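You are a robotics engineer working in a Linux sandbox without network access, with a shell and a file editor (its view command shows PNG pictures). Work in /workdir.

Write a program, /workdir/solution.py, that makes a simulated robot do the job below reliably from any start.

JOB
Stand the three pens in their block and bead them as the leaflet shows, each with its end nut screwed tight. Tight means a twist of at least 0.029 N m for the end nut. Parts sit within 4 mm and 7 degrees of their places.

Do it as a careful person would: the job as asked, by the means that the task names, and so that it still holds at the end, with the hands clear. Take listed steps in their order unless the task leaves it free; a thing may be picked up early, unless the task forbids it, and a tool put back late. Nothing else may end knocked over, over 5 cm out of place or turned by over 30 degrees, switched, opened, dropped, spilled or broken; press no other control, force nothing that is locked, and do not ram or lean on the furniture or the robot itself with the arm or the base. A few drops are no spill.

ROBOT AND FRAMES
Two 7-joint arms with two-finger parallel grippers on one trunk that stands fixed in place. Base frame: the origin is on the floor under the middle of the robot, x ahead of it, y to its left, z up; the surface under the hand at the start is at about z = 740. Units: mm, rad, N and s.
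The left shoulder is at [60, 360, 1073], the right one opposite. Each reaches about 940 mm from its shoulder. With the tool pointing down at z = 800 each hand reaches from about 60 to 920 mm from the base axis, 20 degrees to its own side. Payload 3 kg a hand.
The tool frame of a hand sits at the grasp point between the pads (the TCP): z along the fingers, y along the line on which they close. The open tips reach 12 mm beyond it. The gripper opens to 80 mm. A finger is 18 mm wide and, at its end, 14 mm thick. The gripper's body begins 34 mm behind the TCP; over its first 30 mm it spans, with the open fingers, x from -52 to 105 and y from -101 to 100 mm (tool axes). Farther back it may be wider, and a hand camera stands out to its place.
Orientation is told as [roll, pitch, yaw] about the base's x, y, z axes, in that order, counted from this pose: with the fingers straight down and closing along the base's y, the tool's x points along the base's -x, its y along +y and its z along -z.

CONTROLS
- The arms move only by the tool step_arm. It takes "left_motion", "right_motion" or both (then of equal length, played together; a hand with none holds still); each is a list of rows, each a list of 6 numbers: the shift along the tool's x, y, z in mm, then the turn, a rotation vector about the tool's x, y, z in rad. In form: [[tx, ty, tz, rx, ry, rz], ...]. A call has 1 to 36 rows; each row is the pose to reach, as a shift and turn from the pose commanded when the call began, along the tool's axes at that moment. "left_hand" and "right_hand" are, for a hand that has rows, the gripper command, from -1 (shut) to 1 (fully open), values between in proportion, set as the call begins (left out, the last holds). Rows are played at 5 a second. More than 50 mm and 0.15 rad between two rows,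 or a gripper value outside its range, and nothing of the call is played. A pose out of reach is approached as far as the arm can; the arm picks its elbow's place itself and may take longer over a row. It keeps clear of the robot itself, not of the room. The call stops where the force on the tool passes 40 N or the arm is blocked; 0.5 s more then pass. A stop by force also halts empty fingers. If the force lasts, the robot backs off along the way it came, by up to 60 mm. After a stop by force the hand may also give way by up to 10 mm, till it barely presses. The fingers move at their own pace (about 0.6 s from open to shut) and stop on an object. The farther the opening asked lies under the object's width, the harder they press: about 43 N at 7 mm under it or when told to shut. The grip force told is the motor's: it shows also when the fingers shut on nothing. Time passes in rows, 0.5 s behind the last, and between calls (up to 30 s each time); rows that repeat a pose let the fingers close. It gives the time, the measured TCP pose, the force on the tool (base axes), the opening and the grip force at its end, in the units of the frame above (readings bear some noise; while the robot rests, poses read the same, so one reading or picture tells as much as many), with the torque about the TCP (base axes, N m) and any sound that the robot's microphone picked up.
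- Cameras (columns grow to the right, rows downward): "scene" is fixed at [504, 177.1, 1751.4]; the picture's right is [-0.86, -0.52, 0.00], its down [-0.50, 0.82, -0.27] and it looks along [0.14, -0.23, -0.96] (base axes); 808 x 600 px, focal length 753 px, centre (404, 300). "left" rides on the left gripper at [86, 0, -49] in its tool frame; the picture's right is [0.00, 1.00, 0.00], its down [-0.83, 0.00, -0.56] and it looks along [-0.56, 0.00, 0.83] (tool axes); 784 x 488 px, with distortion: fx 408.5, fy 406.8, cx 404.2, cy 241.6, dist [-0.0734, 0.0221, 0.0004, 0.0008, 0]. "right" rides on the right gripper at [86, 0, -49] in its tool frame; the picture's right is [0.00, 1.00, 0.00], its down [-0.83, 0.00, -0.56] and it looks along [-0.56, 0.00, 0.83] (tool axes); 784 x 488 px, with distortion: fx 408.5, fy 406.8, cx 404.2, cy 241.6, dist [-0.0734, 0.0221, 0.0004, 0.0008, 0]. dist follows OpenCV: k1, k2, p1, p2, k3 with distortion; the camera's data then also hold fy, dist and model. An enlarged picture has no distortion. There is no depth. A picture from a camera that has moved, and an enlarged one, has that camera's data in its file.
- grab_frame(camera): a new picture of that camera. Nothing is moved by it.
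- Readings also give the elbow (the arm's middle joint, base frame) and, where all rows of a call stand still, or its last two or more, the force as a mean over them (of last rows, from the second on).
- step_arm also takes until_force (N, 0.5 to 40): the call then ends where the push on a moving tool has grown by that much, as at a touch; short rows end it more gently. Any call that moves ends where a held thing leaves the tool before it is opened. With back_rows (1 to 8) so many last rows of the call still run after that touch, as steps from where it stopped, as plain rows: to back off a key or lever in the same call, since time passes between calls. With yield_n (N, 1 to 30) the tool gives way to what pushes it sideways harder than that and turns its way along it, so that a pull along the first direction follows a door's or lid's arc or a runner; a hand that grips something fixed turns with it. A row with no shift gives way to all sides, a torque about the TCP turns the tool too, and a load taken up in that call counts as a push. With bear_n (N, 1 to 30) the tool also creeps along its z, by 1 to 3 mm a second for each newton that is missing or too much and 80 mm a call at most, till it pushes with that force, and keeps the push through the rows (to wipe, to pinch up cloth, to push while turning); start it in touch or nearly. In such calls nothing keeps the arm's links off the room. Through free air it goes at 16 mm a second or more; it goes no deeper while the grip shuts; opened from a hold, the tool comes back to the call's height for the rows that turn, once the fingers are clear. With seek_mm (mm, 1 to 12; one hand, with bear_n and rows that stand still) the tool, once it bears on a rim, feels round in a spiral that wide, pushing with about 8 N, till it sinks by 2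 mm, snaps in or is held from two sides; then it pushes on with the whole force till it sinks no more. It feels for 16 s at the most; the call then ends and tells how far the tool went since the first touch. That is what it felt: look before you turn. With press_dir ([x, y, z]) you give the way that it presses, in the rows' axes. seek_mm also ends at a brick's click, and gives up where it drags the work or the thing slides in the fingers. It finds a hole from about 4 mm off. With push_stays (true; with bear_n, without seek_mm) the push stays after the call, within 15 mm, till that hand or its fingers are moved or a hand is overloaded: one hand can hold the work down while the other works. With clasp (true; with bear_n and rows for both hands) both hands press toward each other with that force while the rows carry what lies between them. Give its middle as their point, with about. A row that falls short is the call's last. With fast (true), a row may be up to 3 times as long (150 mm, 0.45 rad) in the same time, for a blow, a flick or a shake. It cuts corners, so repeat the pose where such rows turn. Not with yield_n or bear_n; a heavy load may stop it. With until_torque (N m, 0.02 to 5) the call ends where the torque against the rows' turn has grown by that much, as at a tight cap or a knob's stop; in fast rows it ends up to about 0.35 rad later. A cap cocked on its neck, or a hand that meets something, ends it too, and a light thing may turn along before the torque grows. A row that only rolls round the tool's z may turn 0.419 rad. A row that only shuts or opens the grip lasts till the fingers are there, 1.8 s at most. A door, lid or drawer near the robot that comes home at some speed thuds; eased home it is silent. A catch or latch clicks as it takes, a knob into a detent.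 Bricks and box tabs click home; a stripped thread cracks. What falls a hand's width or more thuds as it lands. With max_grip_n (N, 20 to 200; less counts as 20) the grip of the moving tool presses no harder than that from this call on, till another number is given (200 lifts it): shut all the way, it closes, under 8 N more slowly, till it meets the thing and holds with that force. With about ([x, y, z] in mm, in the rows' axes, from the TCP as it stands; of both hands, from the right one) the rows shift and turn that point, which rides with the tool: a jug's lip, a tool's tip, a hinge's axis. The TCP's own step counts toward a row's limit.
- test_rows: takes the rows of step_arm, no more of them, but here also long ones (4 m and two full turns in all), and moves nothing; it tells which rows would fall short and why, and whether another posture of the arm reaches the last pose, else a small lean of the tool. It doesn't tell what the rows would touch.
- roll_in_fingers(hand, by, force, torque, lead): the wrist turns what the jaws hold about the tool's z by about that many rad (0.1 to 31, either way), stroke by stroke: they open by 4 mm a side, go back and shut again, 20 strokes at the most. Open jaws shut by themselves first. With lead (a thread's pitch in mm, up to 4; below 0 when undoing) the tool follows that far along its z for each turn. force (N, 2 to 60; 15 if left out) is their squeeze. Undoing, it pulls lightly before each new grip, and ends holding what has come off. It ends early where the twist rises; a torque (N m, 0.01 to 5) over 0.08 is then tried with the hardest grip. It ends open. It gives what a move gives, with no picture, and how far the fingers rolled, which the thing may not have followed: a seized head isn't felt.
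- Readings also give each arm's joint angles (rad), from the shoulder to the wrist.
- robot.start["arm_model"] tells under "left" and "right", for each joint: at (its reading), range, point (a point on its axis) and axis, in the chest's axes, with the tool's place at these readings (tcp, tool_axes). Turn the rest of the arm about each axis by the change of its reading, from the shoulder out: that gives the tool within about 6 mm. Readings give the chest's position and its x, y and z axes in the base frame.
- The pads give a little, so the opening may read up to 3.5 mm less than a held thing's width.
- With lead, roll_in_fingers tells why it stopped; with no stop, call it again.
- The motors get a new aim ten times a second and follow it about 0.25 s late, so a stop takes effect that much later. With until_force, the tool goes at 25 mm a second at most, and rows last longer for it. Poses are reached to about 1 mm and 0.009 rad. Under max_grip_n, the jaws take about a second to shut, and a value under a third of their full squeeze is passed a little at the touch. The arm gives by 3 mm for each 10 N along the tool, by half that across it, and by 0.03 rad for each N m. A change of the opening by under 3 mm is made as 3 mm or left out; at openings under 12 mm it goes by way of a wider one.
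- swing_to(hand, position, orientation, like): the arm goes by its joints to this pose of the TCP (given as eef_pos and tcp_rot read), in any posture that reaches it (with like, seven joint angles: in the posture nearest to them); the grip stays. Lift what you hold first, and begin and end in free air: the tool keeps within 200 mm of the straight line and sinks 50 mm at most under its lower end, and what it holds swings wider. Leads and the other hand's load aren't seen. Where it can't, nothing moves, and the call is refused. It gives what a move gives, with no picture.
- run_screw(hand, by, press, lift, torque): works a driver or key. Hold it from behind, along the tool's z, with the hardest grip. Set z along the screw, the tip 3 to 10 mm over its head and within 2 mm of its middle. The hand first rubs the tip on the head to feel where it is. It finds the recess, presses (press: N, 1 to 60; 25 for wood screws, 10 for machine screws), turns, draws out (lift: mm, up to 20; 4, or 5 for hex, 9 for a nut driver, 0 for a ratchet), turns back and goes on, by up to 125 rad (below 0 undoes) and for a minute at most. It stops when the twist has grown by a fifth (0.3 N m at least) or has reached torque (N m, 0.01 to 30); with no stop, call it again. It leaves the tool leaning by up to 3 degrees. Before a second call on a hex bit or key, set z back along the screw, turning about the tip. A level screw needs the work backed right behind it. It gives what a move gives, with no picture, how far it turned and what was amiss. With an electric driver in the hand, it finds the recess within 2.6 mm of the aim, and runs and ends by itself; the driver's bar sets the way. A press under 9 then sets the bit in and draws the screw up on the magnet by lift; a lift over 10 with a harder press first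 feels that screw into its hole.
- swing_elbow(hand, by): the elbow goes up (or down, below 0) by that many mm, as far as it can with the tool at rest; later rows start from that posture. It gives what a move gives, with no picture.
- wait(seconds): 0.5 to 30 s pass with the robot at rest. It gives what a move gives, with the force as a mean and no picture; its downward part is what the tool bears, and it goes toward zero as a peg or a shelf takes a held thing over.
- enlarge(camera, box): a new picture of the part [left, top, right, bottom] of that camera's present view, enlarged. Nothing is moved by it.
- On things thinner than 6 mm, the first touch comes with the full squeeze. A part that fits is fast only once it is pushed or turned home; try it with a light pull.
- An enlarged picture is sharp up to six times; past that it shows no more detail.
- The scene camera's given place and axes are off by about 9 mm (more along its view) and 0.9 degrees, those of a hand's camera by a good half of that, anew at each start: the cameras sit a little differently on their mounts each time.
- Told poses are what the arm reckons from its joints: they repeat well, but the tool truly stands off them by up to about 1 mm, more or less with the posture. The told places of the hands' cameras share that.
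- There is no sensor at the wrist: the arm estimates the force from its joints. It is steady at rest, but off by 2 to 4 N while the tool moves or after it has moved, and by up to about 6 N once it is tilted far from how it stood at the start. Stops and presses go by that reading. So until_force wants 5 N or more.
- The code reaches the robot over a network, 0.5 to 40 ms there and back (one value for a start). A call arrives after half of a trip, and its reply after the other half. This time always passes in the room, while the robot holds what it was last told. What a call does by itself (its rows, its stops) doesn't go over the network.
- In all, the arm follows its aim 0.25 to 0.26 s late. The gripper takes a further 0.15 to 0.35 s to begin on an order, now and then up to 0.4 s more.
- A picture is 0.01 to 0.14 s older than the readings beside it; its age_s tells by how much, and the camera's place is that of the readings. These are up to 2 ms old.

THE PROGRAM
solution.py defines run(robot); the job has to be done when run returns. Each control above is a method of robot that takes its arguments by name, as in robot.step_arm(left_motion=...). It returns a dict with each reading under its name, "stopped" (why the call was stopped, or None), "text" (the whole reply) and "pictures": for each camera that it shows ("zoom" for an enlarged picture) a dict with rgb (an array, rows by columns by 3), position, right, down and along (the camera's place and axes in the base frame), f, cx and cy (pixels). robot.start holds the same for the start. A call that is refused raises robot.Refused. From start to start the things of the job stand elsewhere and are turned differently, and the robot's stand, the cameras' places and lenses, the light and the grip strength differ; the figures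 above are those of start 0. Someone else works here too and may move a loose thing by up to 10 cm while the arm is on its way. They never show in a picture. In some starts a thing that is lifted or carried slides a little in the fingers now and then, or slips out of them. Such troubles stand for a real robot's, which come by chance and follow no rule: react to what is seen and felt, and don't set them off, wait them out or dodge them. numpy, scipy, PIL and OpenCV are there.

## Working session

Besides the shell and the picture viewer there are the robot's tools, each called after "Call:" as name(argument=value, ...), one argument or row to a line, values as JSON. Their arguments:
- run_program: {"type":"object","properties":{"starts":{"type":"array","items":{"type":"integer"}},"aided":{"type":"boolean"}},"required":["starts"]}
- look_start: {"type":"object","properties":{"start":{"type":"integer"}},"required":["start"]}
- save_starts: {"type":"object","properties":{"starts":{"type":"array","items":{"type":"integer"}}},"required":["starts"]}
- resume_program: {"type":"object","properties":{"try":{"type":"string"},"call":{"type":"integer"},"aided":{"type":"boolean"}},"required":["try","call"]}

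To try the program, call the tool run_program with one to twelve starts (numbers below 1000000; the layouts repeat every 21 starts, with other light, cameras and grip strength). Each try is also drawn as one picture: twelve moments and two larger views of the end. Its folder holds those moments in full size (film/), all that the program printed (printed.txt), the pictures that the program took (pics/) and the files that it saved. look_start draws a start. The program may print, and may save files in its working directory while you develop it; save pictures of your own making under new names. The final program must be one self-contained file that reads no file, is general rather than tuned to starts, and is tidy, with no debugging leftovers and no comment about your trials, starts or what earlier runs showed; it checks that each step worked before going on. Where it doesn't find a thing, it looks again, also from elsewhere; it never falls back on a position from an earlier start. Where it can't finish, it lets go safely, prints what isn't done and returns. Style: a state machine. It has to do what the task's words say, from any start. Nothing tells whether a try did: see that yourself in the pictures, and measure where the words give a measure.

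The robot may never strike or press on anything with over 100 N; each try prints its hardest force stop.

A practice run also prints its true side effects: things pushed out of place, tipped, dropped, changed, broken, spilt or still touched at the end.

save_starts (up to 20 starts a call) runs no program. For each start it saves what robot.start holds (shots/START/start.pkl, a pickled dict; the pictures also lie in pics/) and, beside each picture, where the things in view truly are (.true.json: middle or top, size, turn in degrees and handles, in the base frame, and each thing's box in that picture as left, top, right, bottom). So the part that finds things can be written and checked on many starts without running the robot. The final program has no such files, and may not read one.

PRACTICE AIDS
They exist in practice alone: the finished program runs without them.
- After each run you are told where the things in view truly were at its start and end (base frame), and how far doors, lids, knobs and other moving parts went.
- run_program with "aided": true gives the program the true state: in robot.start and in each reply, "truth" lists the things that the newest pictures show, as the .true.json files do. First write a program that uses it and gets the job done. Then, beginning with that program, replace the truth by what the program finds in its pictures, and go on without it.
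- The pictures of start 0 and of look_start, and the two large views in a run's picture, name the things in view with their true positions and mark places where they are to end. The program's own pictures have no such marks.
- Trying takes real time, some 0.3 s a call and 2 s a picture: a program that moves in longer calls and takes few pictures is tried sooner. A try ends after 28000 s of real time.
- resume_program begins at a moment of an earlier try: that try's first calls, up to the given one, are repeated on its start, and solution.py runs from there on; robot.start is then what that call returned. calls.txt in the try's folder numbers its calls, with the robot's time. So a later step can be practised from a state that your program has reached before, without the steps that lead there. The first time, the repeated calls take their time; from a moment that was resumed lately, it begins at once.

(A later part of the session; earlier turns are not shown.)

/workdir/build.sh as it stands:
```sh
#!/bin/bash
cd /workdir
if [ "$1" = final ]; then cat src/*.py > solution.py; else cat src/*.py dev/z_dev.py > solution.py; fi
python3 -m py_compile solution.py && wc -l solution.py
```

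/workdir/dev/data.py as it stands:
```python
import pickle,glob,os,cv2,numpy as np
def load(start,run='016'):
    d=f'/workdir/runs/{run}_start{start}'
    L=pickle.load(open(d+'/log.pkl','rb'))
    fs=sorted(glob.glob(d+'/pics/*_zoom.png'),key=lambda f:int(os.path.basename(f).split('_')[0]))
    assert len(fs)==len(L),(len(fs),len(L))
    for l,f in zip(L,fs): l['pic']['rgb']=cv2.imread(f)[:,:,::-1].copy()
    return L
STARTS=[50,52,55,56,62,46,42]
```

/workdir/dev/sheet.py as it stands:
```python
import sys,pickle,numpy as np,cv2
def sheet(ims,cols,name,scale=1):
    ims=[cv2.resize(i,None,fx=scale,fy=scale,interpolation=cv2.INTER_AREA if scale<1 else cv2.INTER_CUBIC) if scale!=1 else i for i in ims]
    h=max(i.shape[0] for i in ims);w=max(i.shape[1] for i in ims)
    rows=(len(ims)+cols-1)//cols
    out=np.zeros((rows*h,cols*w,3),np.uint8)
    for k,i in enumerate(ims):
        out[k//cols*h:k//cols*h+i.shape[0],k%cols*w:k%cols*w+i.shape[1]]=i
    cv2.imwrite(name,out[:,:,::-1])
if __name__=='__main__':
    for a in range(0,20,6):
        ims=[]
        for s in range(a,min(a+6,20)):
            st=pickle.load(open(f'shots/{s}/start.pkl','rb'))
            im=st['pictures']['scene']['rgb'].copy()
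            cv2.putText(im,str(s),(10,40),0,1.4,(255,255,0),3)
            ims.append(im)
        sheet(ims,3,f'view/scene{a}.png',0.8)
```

```bash
cd /workdir && cat src/c_view.py src/d_shapes.py src/e_survey.py dev/z_dev.py dev/show.py
```

```text
# ---------------------------------------------------------------------------------------------- pictures

class View:
    """A picture together with the pose of the hand that took it."""

    def __init__(self, picture, arm):
        self.arm, self.rgb, self.told_f = arm, picture["rgb"], picture["f"]
        self.centre = np.array([picture["cx"], picture["cy"]]) - 0.5
        self.size = np.array(self.rgb.shape[1::-1])
        self.told = Rotation.from_matrix(np.c_[picture["right"], picture["down"], picture["along"]]).as_matrix()
        self.p, self.R, self.opening = arm.p, self.told @ CAMERA_AXES.T, arm.width
        self.images, self.fields = {}, {}

    @property
    def f(self):
        return self.told_f * (1 + self.arm.mount[6])

    @property
    def axes(self):
        return self.told @ turn(self.arm.mount[3:6])

    @property
    def eye(self):
        return self.p + self.R @ CAMERA_PLACE + self.told @ self.arm.mount[:3]

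    def project(self, points):
        seen = (points - self.eye) @ self.axes
        return seen[..., :2] / np.maximum(seen[..., 2:], 5) * self.f + self.centre

    def onto(self, pixels, z):
        """Where the rays of pixels meet the height z."""
        rays = np.insert((pixels - self.centre) / self.f, 2, 1, axis=-1) @ self.axes.T
        return self.eye + rays * ((z - self.eye[2]) / rays[..., 2:])

    def scale(self, point):
        """Pixels per mm at a point."""
        return self.f / np.maximum((point - self.eye) @ self.axes[:, 2], 5)

    def shows(self, points):
        """Which points lie inside the picture and not behind the hand's own fingers."""
        pixels = self.project(points)
        free = ((pixels > 4) & (pixels < self.size - 4)).all(axis=-1)
        eye, local = (self.eye - self.p) @ self.R, (points - self.p) @ self.R
        for x in (11.0, 0.0, -11.0):
            share = (x - eye[0]) / np.minimum(local[..., :1] - eye[0], -1e-6)
            cross = eye + share * (local - eye)
            beside = np.abs(cross[..., 1]) - self.opening / 2
            free &= ~((share[..., 0] < 1) & (cross[..., 2] < 15) & (beside > -3) & (beside < 23 - 0.5 * cross[..., 2]))
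        return free

    def colours(self, points):
        """The balanced colours in which points show."""
        return sample(self.rgb, self.project(points)) * np.float32(self.arm.gains)

    def image(self, blur):
        """The picture on a scale of even noise, blurred by about so many pixels."""
        blur = 2 ** (round(2 * np.log2(max(blur, 0.7))) / 2)
        if blur not in self.images:
            self.images[blur] = cv2.GaussianBlur(np.sqrt(self.rgb + np.float32(4)), (0, 0), blur)
        return self.images[blur]

    def edge_field(self, blur):
        """Per pixel, the doubled angle of the edge there as a vector of length 0 (no edge) to 1."""
        blur = 2 ** (round(2 * np.log2(max(blur, 0.7))) / 2)
        if blur not in self.fields:
            dx, dy = (cv2.Sobel(self.image(blur), cv2.CV_32F, k, 1 - k) for k in (1, 0))
            xx, yy, xy = (cv2.transform(a * b, np.ones((1, 3))) for a, b in ((dx, dx), (dy, dy), (dx, dy)))
            floor = 6 * np.median((xx + yy)[::4, ::4]) + 0.5 / blur ** 2
            self.fields[blur] = np.float32(np.dstack([xx - yy, 2 * xy]) / (xx + yy + floor)[..., None])
        return self.fields[blur]


def sample(image, pixels):
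    """Values of an image at an array of pixel positions."""
    flat = pixels.reshape(-1, pixels.shape[-2], 2).astype(np.float32)
    values = cv2.remap(image, flat, None, cv2.INTER_LINEAR, borderMode=cv2.BORDER_REPLICATE)
    return values.reshape(pixels.shape[:-1] + image.shape[2:])


# ------------------------------------------------------------------------------------------------ shapes

def lathe(profile, count=24):
    """Points of a solid of revolution about z, from (radius, height) pairs."""
    angles = np.arange(count) * 2 * np.pi / count
    return np.vstack([np.c_[r * np.cos(angles), r * np.sin(angles), np.full(count, z)] for r, z in profile])


def cuboid(x, y, z):
    return np.array(list(itertools.product(x, y, z)), float)


class Shape:
    """Convex solids, whose outlines show, and rims: circles that show from the side (+z or -z) they face."""

    def __init__(self, solids, rims=(), step=1.0):
        self.solids, self.rims, self.step = solids, rims, step
        self.corners = cuboid(*zip(np.vstack(solids).min(axis=0), np.vstack(solids).max(axis=0)))
        self.middle = self.corners.mean(axis=0)

    def outline(self, view, p, R):
        """Points on the edges that the view should show, and their outward normals in the picture."""
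        facing = unit(view.eye - p) @ R[:, 2]
        points, normals = [], []
        for piece in self.solids + [rim for rim, side in self.rims if side * facing > 0.3]:
            placed = piece @ R.T + p
            pixels = view.project(placed)
            start = cv2.convexHull(pixels.astype(np.float32), returnPoints=False).ravel()
            end = np.roll(start, -1)
            edge = pixels[end] - pixels[start]
            length = norm(edge) / view.scale((placed[start] + placed[end]) / 2) + 1e-6
            total = np.cumsum(length)
            along = np.arange(self.step / 2, total[-1], self.step)
            i = np.searchsorted(total, along)
            share = ((total[i] - along) / length[i])[:, None]
            points.append(placed[start[i]] * share + placed[end[i]] * (1 - share))
            normals.append(unit(np.c_[edge[i, 1], -edge[i, 0]]))
        points, normals = np.vstack(points), np.vstack(normals)
        shown = view.shows(points)
        return points[shown], normals[shown]


def find_edges(view, points, normals, reach, tint=None):
    """Offsets (mm) along the normals to the strongest edges; with a tint, to where that tint ends."""
    scale = view.scale(points)
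    offsets = np.linspace(-reach, reach, 21)
    image = view.image(np.median(scale) * reach / 8)
    line = sample(image, view.project(points)[:, None] + offsets[:, None] * (normals * scale[:, None])[:, None])
    change = line[:, 2:] - line[:, :-2]
    strength = norm(change) if tint is None else np.maximum(-change @ tint, 1e-6)
    best = np.clip((strength * (1 - 0.4 * (offsets[1:-1] / reach) ** 2)).argmax(axis=1), 1, 17)
    before, peak, after = (strength[np.arange(len(best)), best + k] for k in (-1, 0, 1))
    fine = np.clip((before - after) / (2 * np.minimum(before - 2 * peak + after, -1e-6)), -1, 1)
    return (best + fine - 9) * reach / 10


def fit(shape, views, p, R, spread, reaches, tint=None, calibrate=False):
    """Moves a shape till its outline lies on the pictures' edges.

    The spread tells how far the pose may be off: three shifts and three turns, in base axes. With calibrate, the
    camera's mount is fitted too. Returns the pose and the share of the outline that found an edge.
    """
    arm = views[0].arm
    spread = np.r_[spread, MOUNT_SPREAD * calibrate] + 1e-6
    moved = np.r_[np.zeros(6), arm.mount * calibrate]
    for reach in reaches:
        middle, slopes, offsets = p + R @ shape.middle, [np.zeros((0, 13))], [np.zeros(0)]
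        for view in views:
            points, normals = shape.outline(view, p, R)
            if len(points):
                rays = (points - view.eye) @ view.axes
                radial = (normals * rays[:, :2]).sum(axis=1)
                across = np.c_[normals, -radial / rays[:, 2]]
                outward = across @ view.axes.T
                slopes.append(np.c_[outward, np.cross(points - middle, outward), -across, -np.cross(rays, across),
                                    radial])
                offsets.append(find_edges(view, points, normals, reach, tint if reach > 1.5 else None))
        slopes, offsets = np.vstack(slopes), np.concatenate(offsets)
        step = np.zeros(13)
        for width in (reach, reach / 2, reach / 4, reach / 6):
            weight = 1 / (1 + ((offsets - slopes @ step) / width) ** 2) ** 2 / (0.1 + reach ** 2 / 4)
            step = np.linalg.solve(slopes.T @ (slopes * weight[:, None]) + np.diag(spread ** -2),
                                   slopes.T @ (weight * offsets) - moved / spread ** 2)
        moved += step
        R = turn(step[3:6]) @ R
        p = middle + step[:3] - R @ shape.middle
        if calibrate:
            arm.mount = moved[6:].copy()
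    return p, R, (np.abs(offsets - slopes @ step) < reach / 3).sum() / max(len(offsets), 20)


def match(shape, views, p, turns, span, step):
    """Tries each orientation at all shifts within a span.

    Returns the best place and orientation, and how well the outline agrees with the edges there (0 to 1).
    """
    shifts = np.array(list(itertools.product(np.arange(-span, span + step / 2, step), repeat=2)))
    totals, counts, spots = np.zeros(len(turns)), np.zeros(len(turns)), np.zeros((len(turns), len(views), 2))
    middle = p + turns[0] @ shape.middle
    for j, view in enumerate(views):
        field, moves = view.edge_field(view.scale(middle) * step / 2), shifts * view.scale(middle)
        for i, R in enumerate(turns):
            points, normals = shape.outline(view, middle - R @ shape.middle, R)
            if len(points):
                doubled = np.c_[normals[:, 0] ** 2 - normals[:, 1] ** 2, 2 * normals[:, 0] * normals[:, 1]]
                total = np.einsum("snk,nk->s", sample(field, view.project(points) + moves[:, None]), doubled)
                totals[i] += total.max()
                counts[i] += len(points)
                spots[i, j] = shifts[total.argmax()]
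    best = (totals - 0.3 * counts).argmax()
    across = np.vstack([view.axes.T[:2] - np.outer((view.project(middle) - view.centre) / view.f, view.axes[:, 2])
                        for view in views])
    shift = np.linalg.solve(across.T @ across + np.diag([1e-4, 1e-4, 1e-3]), across.T @ spots[best].ravel())
    return middle + shift - turns[best] @ shape.middle, turns[best], totals[best] / max(counts[best], 20)


def locate(shape, views, p, turns, span, spread, grain=1.0):
    """The pose of a shape that lies within a span of p in one of some orientations, and its agreement."""
    p, R, _ = match(shape, views, p, turns, span, grain)
    p, R, _ = fit(shape, views, p, R, spread, grain * np.array([1.4, 1.0, 0.7, 0.5]))
    return p, R, match(shape, views, p, [R], 0.4 * grain, 0.4 * grain)[2]


def pointing(axis):
    """An orientation whose z is the given axis."""
    pivot = np.cross(UP, axis)
    return turn(unit(pivot + [1e-9, 0, 0]) * np.arctan2(norm(pivot), axis[2]))


def bead_shape(half_profile):
    rims = [(lathe([(r, side * z)]), side) for r, z in ((2.8, 10), (1.7, 8.9)) for side in (1, -1)]
    return Shape([lathe([(r, side * z) for r, z in half_profile for side in (1, -1)])], rims, 0.8)


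def slab_shape(x, y, z, rims=()):
    """A wooden slab with eased edges, standing on its origin."""
    return Shape([np.vstack([cuboid((-x, x), (-y, y), (0.9, z - 0.5)),
                             cuboid((-x, x), (0.6 - y, y - 0.6), (0.4, z))])], rims, 3.0)


def rod(start):
    return lathe([(1.0, start), (1.0, PEN_LENGTH - 0.6), (0.5, PEN_LENGTH)], 12)


HOLE_PITCH, BLOCK_SIZE, BOARD_SIZE = 70.0, np.array([210.0, 64.0, 46.0]), np.array([195.6, 151.6, 8.0])
PEGS, PEG_TOP = cuboid((-72, -24, 24, 72), (-50, 0, 50), (0,)), 17.5
CRADLE_SIZE = np.array([156.0, 96.0, 8.0])
PEN_LENGTH, BARREL_END, PEN_SEAT, PEN_GRIP, HOLE_DEPTH = 148.0, 82.0, 8.0, 58.0, 38.0
SEATS = (92.0, 112.0, 132.0, 151.0)                 # from the pen's tip to the middles of its beads and its nut
SHAPES = {
    "block": slab_shape(105, 32, 46, [(lathe([(5.8, 46)]) + [k * HOLE_PITCH, 0, 0], 1) for k in (-1, 0, 1)]),
    "board": slab_shape(*BOARD_SIZE / [2, 2, 1]),
    "round": bead_shape([(10.8, 0), (10.56, 2.2), (9.9, 4.25), (8.9, 6.1), (7.5, 7.7), (5.7, 9), (3.3, 10)]),
    "diamond": bead_shape([(11.2, 1.4), (4.5, 10)]),
    "barrel": bead_shape([(8.7, 0), (8.2, 7.7), (6.5, 10)]),
    "nut": Shape([lathe([(5.8, -8), (6.5, -7.3), (6.5, 1.4), (5.3, 5.5), (2.8, 7.4), (0.3, 8)])],
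                 [(lathe([(2.8, -8)]), -1)], 0.6),
    "pen": Shape([lathe([(0.6, -1), (4.6, 11), (5.5, 18), (5.5, BARREL_END)]), rod(BARREL_END)],
                 [(lathe([(5.5, BARREL_END)]), 1)], 1.5),
}


def resting_turns(kind):
    """The orientations other than upright in which a bead or nut can lie."""
    if kind == "nut":
        return [pointing(heading(a)) for a in range(0, 360, 10)]
    index = np.arange(8, 330)
    heights = 1 - index / 330
    return [pointing(heading(137.508 * i) * np.sqrt(1 - z * z) + z * UP) for i, z in zip(index, heights)]


def recognise(kind, views, p):
    """The pose of a bead or nut near a place, however it lies, and its agreement."""
    shape, turns = SHAPES[kind], resting_turns(kind)
    p, _, _ = match(shape, views, p, [np.eye(3)] + turns[::1 if kind == "nut" else 9], 11, 1.0)
    p, R, _ = match(shape, views, p, [np.eye(3)] + turns, 1.8, 0.45)
    upright = R[2, 2] > 0.99
    swivel = [0, 0, 0] if upright else [0, 0, 0.2] if kind == "nut" else [0.1, 0.1, 0.1]
    p, R, _ = fit(shape, views, p, R, [2, 2, 3] + swivel, (1.0, 0.7, 0.5))
    return p, R, match(shape, views, p, [R], 0.4, 0.4)[2]



# ------------------------------------------------------------------------------------- the table from above

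CELL = 2.0
GRID = np.stack(np.meshgrid(np.arange(480, 1060, CELL), np.arange(-600, 600, CELL), indexing="ij"), axis=-1)
TABLE_COLOUR = np.array([126.0, 141.0, 155.0])
COLOURS = {                                         # ranges of hue, saturation and value under even light
    "red": (345, 12, 0.5, 1, 40, 999), "orange": (13, 36, 0.62, 1, 105, 999), "yellow": (42, 70, 0.55, 1, 60, 999),
    "green": (90, 160, 0.3, 1, 30, 999), "teal": (165, 198, 0.45, 1, 40, 999), "blue": (205, 238, 0.48, 1, 50, 999),
    "purple": (242, 295, 0.3, 1, 35, 999), "pink": (305, 352, 0.22, 0.62, 70, 999), "black": (0, 360, 0, 0.5, 0, 55),
    "white": (0, 360, 0, 0.16, 135, 999), "grey": (0, 360, 0, 0.16, 85, 999), "wood": (5, 48, 0.25, 1, 0, 999),
    "paper": (0, 360, 0, 0.22, 55, 999),
    "dark wood": (0, 45, 0.2, 0.62, 30, 112), "light wood": (22, 48, 0.25, 0.62, 95, 999),
    "table": (185, 225, 0.09, 0.33, 60, 185),
}


def balance(views):
    """Gains for red, green and blue that give the table its usual colour."""
    points = np.insert(GRID[60:200:6, 120:480:6], 2, TABLE, axis=-1)
    seen = np.vstack([sample(view.rgb, view.project(points))[view.shows(points)] for view in views]).astype(float)
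    blueness = (seen[:, 2] - seen[:, 0]) / (seen.sum(axis=1) + 1)
    return TABLE_COLOUR / np.median(seen[np.abs(blueness - np.percentile(blueness, 70)) < 0.03], axis=0)


def coloured(rgb, colour):
    """Which pixels of a balanced picture have a colour."""
    hsv = cv2.cvtColor(rgb.reshape(-1, 1, 3).astype(np.float32), cv2.COLOR_RGB2HSV).reshape(rgb.shape)
    first, last, dullest, purest, darkest, brightest = COLOURS[colour]
    hue = (hsv[..., 0] - first) % 360 <= (last - first) % 360.001
    return hue & (hsv[..., 1] >= dullest) & (hsv[..., 1] <= purest) & (hsv[..., 2] >= darkest) & (hsv[..., 2] <= brightest)


def has_colour(views, centre, colour):
    """Whether most of a small patch around a point shows in a colour."""
    patch = centre + cuboid(*[(-3, -1, 1, 3)] * 3)
    wanted = "grey" if colour == "white" else colour
    return colour == "steel" or np.mean([coloured(view.colours(patch), wanted) for view in views]) > 0.4


def cell_of(point):
    return tuple(np.clip(np.round((point[:2] - GRID[0, 0]) / CELL).astype(int), 0, np.array(GRID.shape[:2]) - 1))


def depth_in(mask):
    """Per cell, the distance to the nearest one outside a mask."""
    return cv2.distanceTransform(np.uint8(mask), cv2.DIST_L2, 5) * CELL


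def main_hull(mask, least):
    """The convex hull of the largest patch in a mask, leaving out what is narrower than least."""
    size = int(least / CELL) | 1
    opened = cv2.morphologyEx(np.uint8(mask), cv2.MORPH_OPEN, np.ones((size, size)))
    count, labels, stats, _ = cv2.connectedComponentsWithStats(opened)
    hull = np.zeros_like(opened)
    if count > 1:
        patch = cv2.findNonZero(np.uint8(labels == 1 + stats[1:, cv2.CC_STAT_AREA].argmax()))
        cv2.fillConvexPoly(hull, cv2.convexHull(patch), 1)
    return hull > 0


class Chart:
    """Several views laid over each other on a level grid at some height; the nearer ones count more."""

    def __init__(self, views, z):
        points = np.insert(GRID, 2, z, axis=-1)
        self.layers = [view.colours(points) for view in views]
        weights = np.float32([view.shows(points) * (300 / norm(points - view.eye)) ** 4 for view in views])
        self.weights = weights / (weights.sum(axis=0) + 1e-6)

    def share(self, colour):
        """Per cell, the share of the views that show it in a colour."""
        return sum(weight * coloured(layer, colour) for weight, layer in zip(self.weights, self.layers))


def find_bar(share, length, width, rim, step=5):
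    """Centre, azimuth and score of the best rectangle with none of the colour in a rim around it."""
    reach = int((np.hypot(length, width) / 2 + rim) / CELL) + 1
    offsets = np.stack(np.mgrid[-reach:reach + 1, -reach:reach + 1], axis=-1) * CELL
    best = (None, 0.0, -np.inf)
    for azimuth in range(-90, 90, step):
        outside = (np.abs(offsets @ turn(UP * np.radians(azimuth))[:2, :2]) - [length / 2, width / 2]).max(axis=-1)
        inner, outer = outside < 0, (outside > CELL) & (outside < CELL + rim)
        scores = cv2.filter2D(share, -1, inner / inner.sum() - outer / outer.sum(), borderType=cv2.BORDER_CONSTANT)
        if scores.max() > best[2]:
            best = (GRID.reshape(-1, 2)[scores.argmax()], azimuth, scores.max())
    return best


def find_spots(share, radius, least):
    """Centres of the patches of about a radius, the clearest first."""
    reach = int(2.4 * radius / CELL) + 1
    distance = np.hypot(*np.mgrid[-reach:reach + 1, -reach:reach + 1]) * CELL
    inner, outer = distance < radius, (distance > 1.8 * radius) & (distance < 2.4 * radius)
    scores = cv2.filter2D(share, -1, inner / inner.sum() - 1.5 * outer / outer.sum())
    spots = []
    while scores.max() > least and len(spots) < 7:
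        spots.append(GRID.reshape(-1, 2)[scores.argmax()])
        scores[norm(GRID - spots[-1]) < 16] = 0
    return spots


# ======================= development harness (not part of the final program)
import pickle as _pk, time as _time, traceback as _tb
np.set_printoptions(precision=1, suppress=True, linewidth=200)
_LOG = open('dev_log.txt', 'w'); _S = dict(t=0.0, n=0, truth={}, pics=[])
def _log(*a):
    print(f"[{_S['n']} {_S['t']:.0f}s]", *a, file=_LOG); _LOG.flush()
class _Robot:
    def __init__(s, r): s.r = r; s.start = r.start; s.Refused = r.Refused
    def __getattr__(s, k):
        f = getattr(s.r, k)
        def call(**kw):
            _S['n'] += 1
            r = f(**kw); _S['t'] = r.get('time', _S['t'])
            if r.get('stopped'): _log('  STOP', k, str(r['stopped'])[:150])
            for l in r['text'].split('\n'):
                if 'sound' in l.lower() or 'heard' in l.lower(): _log('  SOUND', l[:150])
            if k == 'roll_in_fingers': _log('  roll', r.get('fingers rolled'), r.get('strokes'), np.array(r['right_eef_pos']))
            if r.get('truth'): _S['truth'] = r['truth']
            return r
        return call
def _near(p):
    T = _S['truth']
    if not T: return ''
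    t = min(T, key=lambda t: norm(np.subtract(t['centre'], p)))
    return f"| {t['name']} err {p - t['centre']} tilt {t['tilt']}"
_locate, _recognise, _fit, _look = locate, recognise, fit, Arm.look
def locate(shape, views, p, *a):
    q, R, g = _locate(shape, views, p, *a); m = q + R @ shape.middle
    _log('  locate', len(views), m, 'moved', q - p, 'axis', (R[:, 2] * 100), 'agree %.2f' % g, _near(m)); return q, R, g
def recognise(kind, views, p):
    q, R, g = _recognise(kind, views, p)
    _log('  recognise', kind, q, 'moved', q - p, 'axis', R[:, 2] * 100, 'agree %.2f' % g, _near(q)); return q, R, g
def fit(shape, views, p, R, *a, **k):
    q, Q, g = _fit(shape, views, p, R, *a, **k)
    if shape in (SHAPES['block'], SHAPES['board']): _log('  fit', len(views), q, 'moved', q - p, 'az %.1f share %.2f' % (azimuth_of(Q[:, 0]), g), views[0].arm.mount * [1, 1, 1, 1e3, 1e3, 1e3, 1e3] if k else '')
    return q, Q, g
def _look2(self, *a):
    v = _look(self, *a); _S['pics'].append(dict(n=_S['n'], side=self.side, p=v.p, R=v.R, told=v.told, f=v.told_f, centre=v.centre, opening=v.opening, mount=self.mount.copy(), gains=self.gains.copy())); return v
Arm.look = _look2
def _wrap(name):
    f = getattr(Job, name)
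    def g(self):
        t0 = _time.process_time(); gr = self.grasp
        _log(name, f"{gr.thing} {gr.arm.side} {gr.p} {np.array(attitude(gr.R))} off {gr.offset}" if name in ('fetch', 'thread', 'insert', 'set_down') else '')
        try: return f(self)
        except (Setback, self.robot.Refused) as e: _log('SETBACK', str(e)[:200]); raise
        finally:
            if _time.process_time() - t0 > 8: _log('  cpu %.0f' % (_time.process_time() - t0))
            _pk.dump(_S['pics'], open('pics.pkl', 'wb'))
            if name == 'find_parts':
                T = self.table
                _pk.dump(dict(things=[(t.p, t.R, t.placed) for t in [T.block, T.board, T.cradle] + T.pens + T.parts], inside=T.inside, leaflet=T.leaflet), open('table%d.pkl' % self.setbacks, 'wb'))
    g.__name__ = name; setattr(Job, name, g)
for _n in 'survey find_fixtures calibrate find_pens find_parts choose fetch set_down insert thread hold_pen tighten check_all recover finish'.split(): _wrap(_n)
def run(robot):
    try: Job(_Robot(robot)).run()
    except Exception: _log(_tb.format_exc()); print(_tb.format_exc()[-600:])
import sys,glob,cv2,os
sys.path.insert(0,'/workdir/dev')
from sheet import sheet
# usage: show.py run cols scale n1 n2 ...
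run=sys.argv[1]
d=sorted(glob.glob('/workdir/runs/*'))[-1] if run=='last' else glob.glob(f'/workdir/runs/{int(run):03d}_*')[0]
cols=int(sys.argv[2]); sc=float(sys.argv[3])
fs=[]
allf=sorted(glob.glob(d+'/pics/*.png'),key=lambda f:int(os.path.basename(f).split('_')[0]))
for a in sys.argv[4:]:
    if '-' in a:
        lo,hi=map(int,a.split('-')); fs+=[f for f in allf if lo<=int(os.path.basename(f).split('_')[0])<=hi]
    else: fs+=[f for f in allf if int(os.path.basename(f).split('_')[0])==int(a)]
ims=[]
for f in fs:
    im=cv2.imread(f)[:,:,::-1].copy(); cv2.putText(im,os.path.basename(f)[:-4],(5,25),0,0.9,(255,255,0),2); ims.append(im)
sheet(ims,cols,'/workdir/view/a.png',sc); print(len(ims))
```

```bash
cd /workdir && ./build.sh
```

```text
1566 solution.py
```

Call:
run_program(
  starts=[2,3],
  aided=true,
)

```text
start 2: the program ran to its end; ended at 445 s after 351 calls; force stops 0; side effects: none; picture: runs/018_start2/film.png
truly, at the start (base frame, mm): pen block middle [740.0, 60.0, 763.0], turned -90.0 degrees; pink pen middle [716.0, 352.0, 759.0], turned -85.0 degrees; white round bead middle [616.0, -182.0, 750.0], turned -64.0 degrees; red diamond bead middle [640.0, -121.0, 750.0], turned -36.0 degrees; yellow round bead middle [842.0, -4.0, 750.0], turned -24.0 degrees; teal pen middle [720.0, 301.0, 759.0], turned -85.0 degrees; blue barrel bead middle [787.0, -376.0, 750.0], turned -138.0 degrees; white diamond bead middle [827.0, -75.0, 750.0], turned 94.0 degrees; green round bead middle [660.0, -35.0, 750.0], turned 77.0 degrees; black pen middle [712.0, 401.0, 759.0], turned -85.0 degrees; orange round bead middle [832.0, -399.0, 750.0], turned 154.0 degrees; purple barrel bead middle [601.0, -21.0, 750.0], turned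 -171.0 degrees; pink diamond bead middle [706.0, -240.0, 758.0], turned -88.0 degrees; end nut middle [756.0, -238.0, 756.0], turned -88.0 degrees; end nut middle [754.0, -190.0, 756.0], turned -88.0 degrees; end nut middle [800.0, -270.0, 754.0], turned -89.0 degrees
truly, at the end (base frame, mm): pen block middle [740.0, 60.0, 763.0], turned -90.0 degrees; pink pen middle [716.0, 352.0, 759.0], turned -85.0 degrees; white round bead middle [616.0, -182.0, 750.0], turned -64.0 degrees; red diamond bead middle [640.0, -121.0, 750.0], turned -36.0 degrees; yellow round bead middle [842.0, -4.0, 750.0], turned -24.0 degrees; teal pen middle [720.0, 301.0, 759.0], turned -85.0 degrees; blue barrel bead middle [787.0, -376.0, 750.0], turned -138.0 degrees; white diamond bead middle [827.0, -75.0, 750.0], turned 94.0 degrees; green round bead middle [660.0, -35.0, 750.0], turned 77.0 degrees; black pen middle [712.0, 401.0, 759.0], turned -85.0 degrees; orange round bead middle [832.0, -399.0, 750.0], turned 154.0 degrees; purple barrel bead middle [601.0, -21.0, 750.0], turned -171.0 degrees; pink diamond bead middle [707.0, -240.0, 758.0], turned -87.0 degrees; end nut middle [757.0, -238.0, 756.0], turned -87.0 degrees; end nut middle [755.0, -190.0, 756.0], turned -87.0 degrees; end nut middle [724.0, -360.0, 746.0], turned -83.0 degrees
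Setback in find_parts: no arm can look at [ 998. -126.  753.]
Setback in find_parts: no arm can look at [1048.  598.  753.]
Setback in find_parts: no arm can look at [1048.  598.  753.]
Not done: the pink pen is not in its place; the teal pen is not in its place; the black pen is not in its place; the white round bead is not in its place; the blue barrel bead is not in its place; the orange round bead is not in its place; the red diamond bead is not in its place; the white diamond bead is not in its place; the purple barrel bead is not in its place; the yellow round bead is not in its place; the green round bead is not in its place; the pink diamond bead is not in its place; the steel nut is not in its place; the steel nut is not in its place; the steel nut is not in its place; the nut of the pink pen is not tight; the nut of the teal pen is not tight; the nut of the black pen is not tight

start 3: the program ran to its end; ended at 416 s after 322 calls; force stops 0; side effects: none; picture: runs/018_start3/film.png
truly, at the start (base frame, mm): pen block middle [747.0, 192.0, 763.0], turned 1.0 degrees; pink pen middle [848.0, 367.0, 759.0], turned -105.0 degrees; white round bead middle [600.0, -300.0, 750.0], turned 164.0 degrees; red diamond bead middle [849.0, 96.0, 750.0], turned 42.0 degrees; yellow round bead middle [789.0, 118.0, 750.0], turned -93.0 degrees; teal pen middle [835.0, 317.0, 759.0], turned -105.0 degrees; blue barrel bead middle [747.0, -288.0, 750.0], turned -35.0 degrees; white diamond bead middle [719.0, 82.0, 750.0], turned 144.0 degrees; green round bead middle [663.0, 34.0, 750.0], turned 23.0 degrees; black pen middle [861.0, 415.0, 759.0], turned -105.0 degrees; orange round bead middle [811.0, -273.0, 750.0], turned -52.0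 degrees; purple barrel bead middle [835.0, 263.0, 750.0], turned 16.0 degrees; pink diamond bead middle [689.0, -148.0, 758.0], turned -85.0 degrees; end nut middle [739.0, -144.0, 756.0], turned -85.0 degrees; end nut middle [735.0, -96.0, 756.0], turned -85.0 degrees; end nut middle [762.0, -249.0, 746.0], turned -82.0 degrees
truly, at the end (base frame, mm): pen block middle [747.0, 192.0, 763.0], turned 1.0 degrees; pink pen middle [848.0, 367.0, 759.0], turned -105.0 degrees; white round bead middle [600.0, -300.0, 750.0], turned 164.0 degrees; red diamond bead middle [849.0, 96.0, 750.0], turned 42.0 degrees; yellow round bead middle [789.0, 118.0, 750.0], turned -93.0 degrees; teal pen middle [835.0, 317.0, 759.0], turned -105.0 degrees; blue barrel bead middle [747.0, -288.0, 750.0], turned -35.0 degrees; white diamond bead middle [719.0, 82.0, 750.0], turned 144.0 degrees; green round bead middle [663.0, 34.0, 750.0], turned 23.0 degrees; black pen middle [861.0, 415.0, 759.0], turned -105.0 degrees; orange round bead middle [811.0, -273.0, 750.0], turned -52.0 degrees; purple barrel bead middle [835.0, 263.0, 750.0], turned 16.0 degrees; pink diamond bead middle [689.0, -148.0, 758.0], turned -85.0 degrees; end nut middle [739.0, -144.0, 756.0], turned -85.0 degrees; end nut middle [735.0, -96.0, 756.0], turned -85.0 degrees; end nut middle [716.0, -258.0, 747.0], turned 98.0 degrees
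Setback in find_parts: no arm can look at [1038.  598.  753.]
Setback in set_down: the right arm did not get to [ 705. -260.  768.]: it fell short
Setback in set_down: the right arm did not get to [ 705. -260.  768.]: it fell short
Not done: the pink pen is not in its place; the teal pen is not in its place; the black pen is not in its place; the white round bead is not in its place; the blue barrel bead is not in its place; the orange round bead is not in its place; the red diamond bead is not in its place; the white diamond bead is not in its place; the purple barrel bead is not in its place; the yellow round bead is not in its place; the green round bead is not in its place; the pink diamond bead is not in its place; the steel nut is not in its place; the steel nut is not in its place; the steel nut is not in its place; the nut of the pink pen is not tight; the nut of the teal pen is not tight; the nut of the black pen is not tight
```

```bash
cd /workdir && cut -c1-190 runs/018_start2/dev_log.txt | head -120
```

```text
[0 0s] survey 
[15 18s] find_fixtures 
[15 18s] calibrate 
[46 64s]   fit 7 [740.   59.7 739.5] moved [ 0.  -4.3 -0.5] az -90.4 share 0.83 [-2.7  1.8 -8.3 -7.6 -5.4  3.2 -7.6]
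[78 112s]   fit 7 [ 756.1 -214.8  740.5] moved [ 6.1 -0.8  0.5] az -87.3 share 0.87 [-2.3  6.1  6.  -3.1  4.4 -7.4 -1.9]
[78 112s] find_fixtures 
[78 112s] find_pens 
[78 112s]   fit 6 [ 756.2 -214.7  740. ] moved [0.2 1.3 0. ] az -87.3 share 0.61 
[87 129s]   fit 2 [739.9  59.7 740. ] moved [-6.1 -0.3  0. ] az -90.4 share 0.61 
[91 134s]   locate 2 [714.7 351.1 759.7] moved [-0.6 -4.3  5.6] axis [99.7  7.4  0.2] agree 0.78 | pink pen err [-1.3 -0.9  0.7] tilt 90
[91 134s]   locate 2 [670.5 348.  759.7] moved [1.8 3.  5.5] axis [-99.8  -6.9   0.2] agree 0.37 | pink pen err [-45.5  -4.    0.7] tilt 90
[95 139s]   locate 2 [718.5 300.4 760.3] moved [-1.  -0.6  6.2] axis [99.7  7.4  0.2] agree 0.79 | teal pen err [-1.5 -0.6  1.3] tilt 90
[95 139s]   locate 2 [670.9 296.6 761. ] moved [-1.7 -1.7  4.6] axis [-99.6  -8.3   3.3] agree 0.36 | teal pen err [-49.1  -4.4   2. ] tilt 90
[99 144s]   locate 2 [710.7 401.1 759.7] moved [-0.8 -1.9  5. ] axis [99.7  7.3  1.1] agree 0.72 | black pen err [-1.3  0.1  0.7] tilt 90
[99 144s]   locate 2 [662.4 397.6 759. ] moved [-2. -4.  5.] axis [-99.8  -6.4   0. ] agree 0.36 | black pen err [-49.6  -3.4  -0. ] tilt 90
[99 144s] find_parts 
[106 154s]   recognise round [842.7  -4.7 751.2] moved [ 4.7 -0.7 -1.8] axis [ -0.  -0. 100.] agree 0.91 | yellow round bead err [ 0.7 -0.7  1.2] tilt 0
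[113 162s]   recognise barrel [602.2 -21.4 750.9] moved [ 2.2  0.6 -2.1] axis [  0.   0. 100.] agree 0.85 | purple barrel bead err [ 1.2 -0.4  0.9] tilt 0
[119 169s]   recognise round [661.5 -35.5 751.1] moved [ 3.5  0.5 -1.9] axis [ -0.  -0. 100.] agree 0.85 | green round bead err [ 1.5 -0.5  1.1] tilt 0
[126 177s]   recognise round [827.7 -76.1 752. ] moved [ 1.7 -0.1 -1. ] axis [ -0.  -0. 100.] agree 0.57 | white diamond bead err [ 0.7 -1.1  2. ] tilt 0
[126 177s]   recognise diamond [828.2 -75.7 752.2] moved [ 2.2  0.3 -0.8] axis [ -0.   0. 100.] agree 0.74 | white diamond bead err [ 1.2 -0.7  2.2] tilt 0
[133 186s]   recognise diamond [ 640.3 -122.2  751.7] moved [ 2.3 -0.2 -1.3] axis [  0.  -0. 100.] agree 0.89 | red diamond bead err [ 0.3 -1.2  1.7] tilt 0
[139 192s]   recognise round [ 616.5 -182.5  751.9] moved [ 2.5 -0.5 -1.1] axis [ -0.  -0. 100.] agree 0.92 | white round bead err [ 0.5 -0.5  1.9] tilt 0
[145 198s]   recognise diamond [ 706.9 -240.9  759.3] moved [0.9 1.1 6.3] axis [  0.  -0. 100.] agree 0.89 | pink diamond bead err [ 0.9 -0.9  1.3] tilt 0
[151 205s]   recognise barrel [ 788.5 -377.3  750.9] moved [ 0.5 -1.3 -2.1] axis [ -0.  -0. 100.] agree 0.84 | blue barrel bead err [ 1.5 -1.3  0.9] tilt 0
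[157 211s]   recognise round [ 832.1 -400.4  751.7] moved [ 2.1 -0.4 -1.3] axis [ -0.  -0. 100.] agree 0.87 | orange round bead err [ 0.1 -1.4  1.7] tilt 0
[163 217s]   recognise nut [ 904.7 -136.5  754.2] moved [4.7 1.5 1.2] axis [ 7.3 99.7  0. ] agree 0.33 | white diamond bead err [ 77.7 -61.5   4.2] tilt 0
[169 222s]   recognise nut [ 755.3 -190.6  756.5] moved [-2.7 -0.6  3.5] axis [  0.  -0. 100.] agree 0.70 | end nut err [ 1.3 -0.6  0.5] tilt 0
[175 228s]   recognise nut [ 800.8 -270.7  756.2] moved [-3.2  1.3  3.2] axis [-11.4  99.4   0. ] agree 0.77 | end nut err [ 0.8 -0.7  2.2] tilt 90
[181 232s]   recognise nut [ 756.8 -238.5  756.9] moved [-3.2  1.5  3.9] axis [ -0.  -0. 100.] agree 0.74 | end nut err [ 0.8 -0.5  0.9] tilt 0
[181 232s]   cpu 17
[181 232s] choose 
[181 232s] fetch steel nut right [ 800.8 -270.7  761.5] [-83.5   0. ] off [0.  0.  5.3]
[187 243s]   locate 1 [ 801.4 -270.9  756.2] moved [ 0.6 -0.2 -0. ] axis [-11.4  99.4   0. ] agree 0.74 | end nut err [ 1.4 -0.9  2.2] tilt 90
[194 250s]   locate 1 [ 802.3 -270.9  756.2] moved [ 0.7 -0.1  0. ] axis [-11.4  99.3   4.2] agree 0.79 | end nut err [ 1.3 -0.9  2.2] tilt 89
[196 251s]   locate 1 [ 801.8 -271.8  801.9] moved [-0.  0. -0.] axis [-11.4  99.3   4.5] agree 0.78 | end nut err [ 1.8 -1.8  1.9] tilt 89
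[196 251s] set_down steel nut right [ 801.5 -270.7  761.3] [-83.4   0.3] off [0.2 0.  5.1]
[209 270s]   recognise nut [ 726.8 -360.5  747.8] moved [ 1.5 -0.4 -0.1] axis [-98.4 -17.9   0. ] agree 0.41 | end nut err [ 2.8 -0.5  1.8] tilt 90
[209 270s] survey 
[225 286s] find_fixtures 
[225 286s] find_pens 
[225 286s]   fit 6 [ 757.3 -214.7  740. ] moved [-0.7  1.3  0. ] az -86.9 share 0.59 
[229 295s]   fit 2 [740.   59.7 739.8] moved [-4.  -0.3 -0.2] az -90.4 share 0.64 
[233 300s]   locate 2 [713.8 351.3 760.7] moved [-1.5 -4.2  6.2] axis [99.7  7.5  0.7] agree 0.77 | pink pen err [-2.2 -0.7  1.7] tilt 90
[233 300s]   locate 2 [669.9 348.1 760.3] moved [1.2 3.2 6.9] axis [-99.8  -6.9  -0.7] agree 0.38 | pink pen err [-46.1  -3.9   1.3] tilt 90
[237 305s]   locate 2 [718.8 300.5 759.8] moved [-0.7 -0.6  5.9] axis [99.7  7.3 -0.2] agree 0.77 | teal pen err [-1.2 -0.5  0.8] tilt 90
[237 305s]   locate 2 [673.9 296.9 760.4] moved [ 1.3 -1.4  3.8] axis [-99.6  -8.3   3.4] agree 0.39 | teal pen err [-46.1  -4.1   1.4] tilt 90
[241 310s]   locate 2 [710.8 401.1 759.4] moved [-0.6 -1.9  4.6] axis [99.7  7.4  1.1] agree 0.71 | black pen err [-1.2  0.1  0.4] tilt 90
[241 310s]   locate 2 [664.5 397.4 759.5] moved [-0.1 -2.8  3.2] axis [-99.6  -8.4   3.2] agree 0.33 | black pen err [-47.5  -3.6   0.5] tilt 90
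[241 310s] find_parts 
[247 318s]   recognise nut [ 907.7 -127.4  760.9] moved [ 9.7 -9.4  7.9] axis [ -1.1 100.   -0. ] agree 0.43 | white diamond bead err [ 80.7 -52.4  10.9] tilt 0
[253 323s]   recognise nut [ 904.4 -136.6  754.6] moved [4.4 1.4 1.6] axis [ 7.8 99.7  0. ] agree 0.33 | white diamond bead err [ 77.4 -61.6   4.6] tilt 0
[259 329s]   recognise nut [ 724.2 -361.   747.4] moved [ 0.2 -1.  -5.6] axis [-99. -14.  -0.] agree 0.72 | end nut err [ 0.2 -1.   1.4] tilt 90
[266 338s]   recognise nut [924.8 547.4 756.4] moved [-11.2  -4.6   3.4] axis [-14.7  98.9  -0. ] agree 0.02 | black pen err [212.8 146.4  -2.6] tilt 90
[266 338s] SETBACK no arm can look at [ 998. -126.  753.]
[266 338s] recover 
[267 340s] survey 
[284 358s] find_fixtures 
[284 358s] find_pens 
[284 358s]   fit 6 [ 757.6 -214.8  740. ] moved [-0.4  1.2  0. ] az -87.0 share 0.62 
[288 368s]   fit 2 [739.9  59.6 739.8] moved [-4.1 -0.4 -0.2] az -90.4 share 0.62 
[292 373s]   locate 2 [714.3 351.1 760. ] moved [-1.2 -2.   5.8] axis [99.7  7.4  0.4] agree 0.79 | pink pen err [-1.7 -0.9  1. ] tilt 90
[292 373s]   locate 2 [669.7 347.5 760.6] moved [ 1.1 -2.8  5.5] axis [-99.6  -8.3   1.5] agree 0.37 | pink pen err [-46.3  -4.5   1.6] tilt 90
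[296 378s]   locate 2 [718.7 300.3 759.9] moved [-0.8 -0.7  5.8] axis [99.7  7.3  0.1] agree 0.78 | teal pen err [-1.3 -0.7  0.9] tilt 90
[296 378s]   locate 2 [674.  296.6 760.3] moved [ 1.4 -1.5  4. ] axis [-99.6  -8.5   3.1] agree 0.38 | teal pen err [-46.   -4.4   1.3] tilt 90
[300 382s]   locate 2 [711.2 400.9 759. ] moved [-0.1 -6.1  5.8] axis [99.8  6.8 -1.1] agree 0.73 | black pen err [-0.8 -0.1  0. ] tilt 90
[300 382s]   locate 2 [661.  397.4 759.6] moved [-3.7  0.6  4.5] axis [-99.7  -7.    1.5] agree 0.37 | black pen err [-51.   -3.6   0.6] tilt 90
[300 382s] find_parts 
[300 382s] SETBACK no arm can look at [1048.  598.  753.]
[300 382s] recover 
[300 382s] survey 
[315 400s] find_fixtures 
[315 400s] find_pens 
[315 400s]   fit 6 [ 757.6 -214.6  740. ] moved [-0.4  1.4  0. ] az -87.0 share 0.63 
[319 408s]   fit 2 [740.   59.6 739.8] moved [-6.  -0.4 -0.2] az -90.4 share 0.62 
[323 413s]   locate 2 [714.9 351.1 759.4] moved [-0.4 -4.3  5.3] axis [99.7  7.4  0.1] agree 0.78 | pink pen err [-1.1 -0.9  0.4] tilt 90
[323 413s]   locate 2 [670.7 347.9 759.4] moved [2.  3.1 5.3] axis [-99.7  -7.1   0.2] agree 0.38 | pink pen err [-45.3  -4.1   0.4] tilt 90
[327 419s]   locate 2 [718.6 300.4 760. ] moved [-0.9 -0.6  6.1] axis [99.7  7.3 -0.2] agree 0.79 | teal pen err [-1.4 -0.6  1. ] tilt 90
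[327 419s]   locate 2 [671.9 296.5 760.7] moved [-0.7 -1.6  4.2] axis [-99.6  -8.6   3.4] agree 0.36 | teal pen err [-48.1  -4.5   1.7] tilt 90
[331 423s]   locate 2 [711.5 401.3 758.7] moved [ 0.2 -6.1  3.9] axis [99.7  7.3  1.1] agree 0.73 | black pen err [-0.5  0.3 -0.3] tilt 90
[331 423s]   locate 2 [663.8 397.6 758.2] moved [-1.   1.2  3.4] axis [-99.7  -7.5   1.1] agree 0.33 | black pen err [-48.2  -3.4  -0.8] tilt 90
[331 423s] find_parts 
[337 432s]   recognise nut [ 755.5 -190.6  757.5] moved [-4.5 -0.6  4.5] axis [ -0.  -0. 100.] agree 0.77 | end nut err [ 0.5 -0.6  1.5] tilt 0
[343 436s]   recognise nut [ 757.4 -238.7  766.7] moved [-4.6  1.3 13.7] axis [  0.   0. 100.] agree 0.32 | end nut err [ 0.4 -0.7 10.7] tilt 0
[349 442s]   recognise nut [ 726.7 -360.6  747.2] moved [ 2.7 -2.6 -5.8] axis [-99.6  -9.2   0. ] agree 0.40 | end nut err [ 2.7 -0.6  1.2] tilt 90
[349 442s] SETBACK no arm can look at [1048.  598.  753.]
[349 442s] finish 
```

```bash
cd /workdir && ls runs/018_start2/ && ls runs/018_start2/pics | head -30 | tr '\n' ' ' && ls runs/018_start2/pics | wc -l && cat dev/off.py && sed -n 1,12p runs/018_start2/calls.txt | cut -c1-200; grep -n -v "^\[.*locate 2.*pen err" runs/018_start3/dev_log.txt | cut -c1-170 | sed -n 18,75p
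```

```text
calls.txt
dev_log.txt
film
film.png
pics
pics.pkl
printed.txt
solution.py
table0.pkl
table1.pkl
table2.pkl
000_left.json 000_left.png 000_right.json 000_right.png 000_scene.json 000_scene.png 003_zoom.json 003_zoom.png 006_zoom.json 006_zoom.png 008_zoom.json 008_zoom.png 013_zoom.json 013_zoom.png 015_zoom.json 015_zoom.png 018_zoom.json 018_zoom.png 021_zoom.json 021_zoom.png 025_zoom.json 025_zoom.png 032_zoom.json 032_zoom.png 037_zoom.json 037_zoom.png 043_zoom.json 043_zoom.png 050_zoom.json 050_zoom.png 236
# offline helpers
import sys,pickle,importlib.util,glob,numpy as np,cv2
sys.path.insert(0,'/workdir/dev')
from data import *; from sheet import sheet
for f in sorted(glob.glob('/workdir/src/[a-y]_*.py')): exec(compile(open(f).read(),f,'exec'))
np.set_printoptions(precision=2, suppress=True, linewidth=170)
class FakeRobot: start=pickle.load(open('/workdir/shots/0/start.pkl','rb'))
def views(st,run='016'):
    A={s:Arm(FakeRobot,s) for s in('left','right')}; V=[]
    for l in load(st,run):
        a=A[l['side']]; a.p=l['p']; a.R=l['R']; a.width=l['w']; v=View(l['pic'],a); v.tag=l['tag']; v.truth=l['truth']; V.append(v)
    return A,V
def draw(v,shape,p,R,im=None,col=(0,255,0)):
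    im=v.rgb.copy() if im is None else im
    X,n=shape.outline(v,p,R)
    for u in v.project(X): cv2.circle(im,(int(round(u[0]*8)),int(round(u[1]*8))),8,col,-1,cv2.LINE_AA,3)
    return im
1 2.4 s step_arm
2 4.1 s step_arm
3 4.1 s enlarge
4 5.9 s step_arm
5 5.9 s enlarge
6 7.5 s step_arm
7 7.5 s enlarge
8 10.7 s swing_to
9 11.6 s step_arm
10 14.1 s step_arm
11 14.1 s enlarge
12 15.8 s step_arm
24:[140 192s]   recognise round [ 809.8 -272.6  751.1] moved [ 1.8 -0.6 -1.9] axis [  0.  -0. 100.] agree 0.89 | orange round bead err [-1.2  0.4  1.1] tilt 0
25:[146 198s]   recognise barrel [ 746.3 -288.1  750.7] moved [ 0.3 -0.1 -2.3] axis [ -0.   0. 100.] agree 0.85 | blue barrel bead err [-0.7 -0.1  0.7] tilt 0
26:[152 204s]   recognise round [ 599.2 -299.   750.9] moved [ 1.2 -1.  -2.1] axis [  0.   0. 100.] agree 0.92 | white round bead err [-0.8  1.   0.9] tilt 0
27:[158 210s]   recognise nut [ 738.7 -143.4  756.7] moved [-3.3  0.6  3.7] axis [ -0.   0. 100.] agree 0.69 | end nut err [-0.3  0.6  0.7] tilt 0
28:[164 216s]   recognise nut [ 921.2 -164.8  751.5] moved [11.2 -2.8 -1.5] axis [  0.   0. 100.] agree 0.21 | orange round bead err [110.2 108.2   1.5] tilt 0
29:[170 221s]   recognise nut [ 762.1 -248.2  746.7] moved [ 4.1 -0.2 -6.3] axis [99.1 13.2  0. ] agree 0.70 | end nut err [0.1 0.8 0.7] tilt 90
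30:[176 227s]   recognise nut [ 930.  -126.   749.8] moved [20.  -2.  -3.2] axis [-11.9  99.3  -0. ] agree 0.25 | orange round bead err [119.  147.   -0.2] tilt 0
31:[182 232s]   recognise nut [734.  -96.1 757.4] moved [-4.  -0.1  4.4] axis [  0.  -0. 100.] agree 0.62 | end nut err [-1.  -0.1  1.4] tilt 0
32:[182 232s]   cpu 17
33:[182 232s] choose 
34:[182 232s] fetch steel nut right [ 762.1 -248.2  753.5] [-82.4   0. ] off [0.  0.  6.8]
35:[188 242s]   locate 1 [ 761.8 -248.2  746.7] moved [-0.3  0.1  0. ] axis [99.1 13.2  0. ] agree 0.77 | end nut err [-0.2  0.8  0.7] tilt 90
36:[195 249s]   locate 1 [ 762.8 -249.1  747.4] moved [ 1.9 -0.9  0.7] axis [99.1 13.2 -0.3] agree 0.91 | end nut err [ 1.8 -0.1  1.4] tilt 90
37:[197 251s]   locate 1 [ 761.8 -253.3  790.5] moved [-0.9 -5.  -1.4] axis [99.1 13.2 -0.1] agree 0.56 | end nut err [ 0.8 -5.3 -0.5] tilt 90
38:[197 251s] set_down steel nut right [ 760.9 -248.3  754.1] [-82.6   0. ] off [4.8 1.6 8.8]
39:[209 265s]   recognise nut [ 706.5 -259.2  750.8] moved [ 5.3 -0.5  3.7] axis [ 10.3 -99.5  -0. ] agree 0.24 | end nut err [-0.5 -0.2  3.8] tilt 90
40:[209 265s] survey 
41:[225 283s] find_fixtures 
42:[225 283s] find_pens 
43:[225 283s]   fit 6 [ 736.3 -119.5  740. ] moved [0.3 0.5 0. ] az -85.4 share 0.56 
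44:[229 292s]   fit 2 [746.6 192.  741.4] moved [-1.4 -2.   1.4] az 1.0 share 0.69 
51:[241 307s] find_parts 
52:[241 307s] SETBACK no arm can look at [1038.  598.  753.]
53:[241 307s] recover 
54:[241 307s] survey 
55:[258 328s] find_fixtures 
56:[258 328s] find_pens 
57:[258 328s]   fit 6 [ 736.5 -119.7  740. ] moved [-1.5  0.3  0. ] az -85.4 share 0.55 
58:[262 336s]   fit 2 [746.5 192.  741.5] moved [-1.5 -2.   1.5] az 1.0 share 0.66 
65:[274 351s] find_parts 
66:[282 364s]   recognise nut [734.4 -95.9 757. ] moved [-3.6  0.1  4. ] axis [  0.  -0. 100.] agree 0.62 | end nut err [-0.6  0.1  1. ] tilt 0
67:[288 370s]   recognise nut [ 738.4 -143.6  756.8] moved [-3.6 -1.6  3.8] axis [ -0.   0. 100.] agree 0.73 | end nut err [-0.6  0.4  0.8] tilt 0
68:[294 375s]   recognise nut [ 705.7 -258.6  748.1] moved [ 1.7 -0.6 -4.9] axis [ 11.6 -99.3   0. ] agree 0.66 | end nut err [-1.3  0.4  1.1] tilt 90
69:[294 375s] choose 
70:[294 375s] fetch steel nut right [ 705.9 -260.4  756.2] [-83.4 -25. ] off [ 1.8 -0.   8.1]
71:[300 387s]   locate 1 [ 706.7 -260.2  747.9] moved [ 1.  -1.6 -0.2] axis [ 11.6 -99.3   0. ] agree 0.71 | end nut err [-0.3 -1.2  0.9] tilt 90
72:[307 394s]   locate 1 [ 706.3 -262.   747.3] moved [ 0.1 -1.8 -0.6] axis [ 11.6 -99.3  -1.6] agree 0.79 | end nut err [ 0.3 -3.   1.3] tilt 90
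73:[309 396s]   locate 1 [ 704.1 -264.7  790.3] moved [-2.4 -3.  -1.6] axis [ 11.4 -99.3   1.5] agree 0.42 | end nut err [-1.9 -6.7 -0.7] tilt 90
74:[309 396s] set_down steel nut right [ 706.5 -261.9  756.4] [-83.1 -24.9] off [5.2 2.8 8.7]
75:[313 403s] SETBACK the right arm did not get to [ 705. -260.  768.]: it fell short
76:[313 403s] recover 
77:[314 404s] set_down steel nut right [ 706.5 -261.9  756.4] [-83.1 -24.9] off [5.2 2.8 8.7]
78:[317 407s] SETBACK the right arm did not get to [ 705. -260.  768.]: it fell short
79:[317 407s] finish 
```

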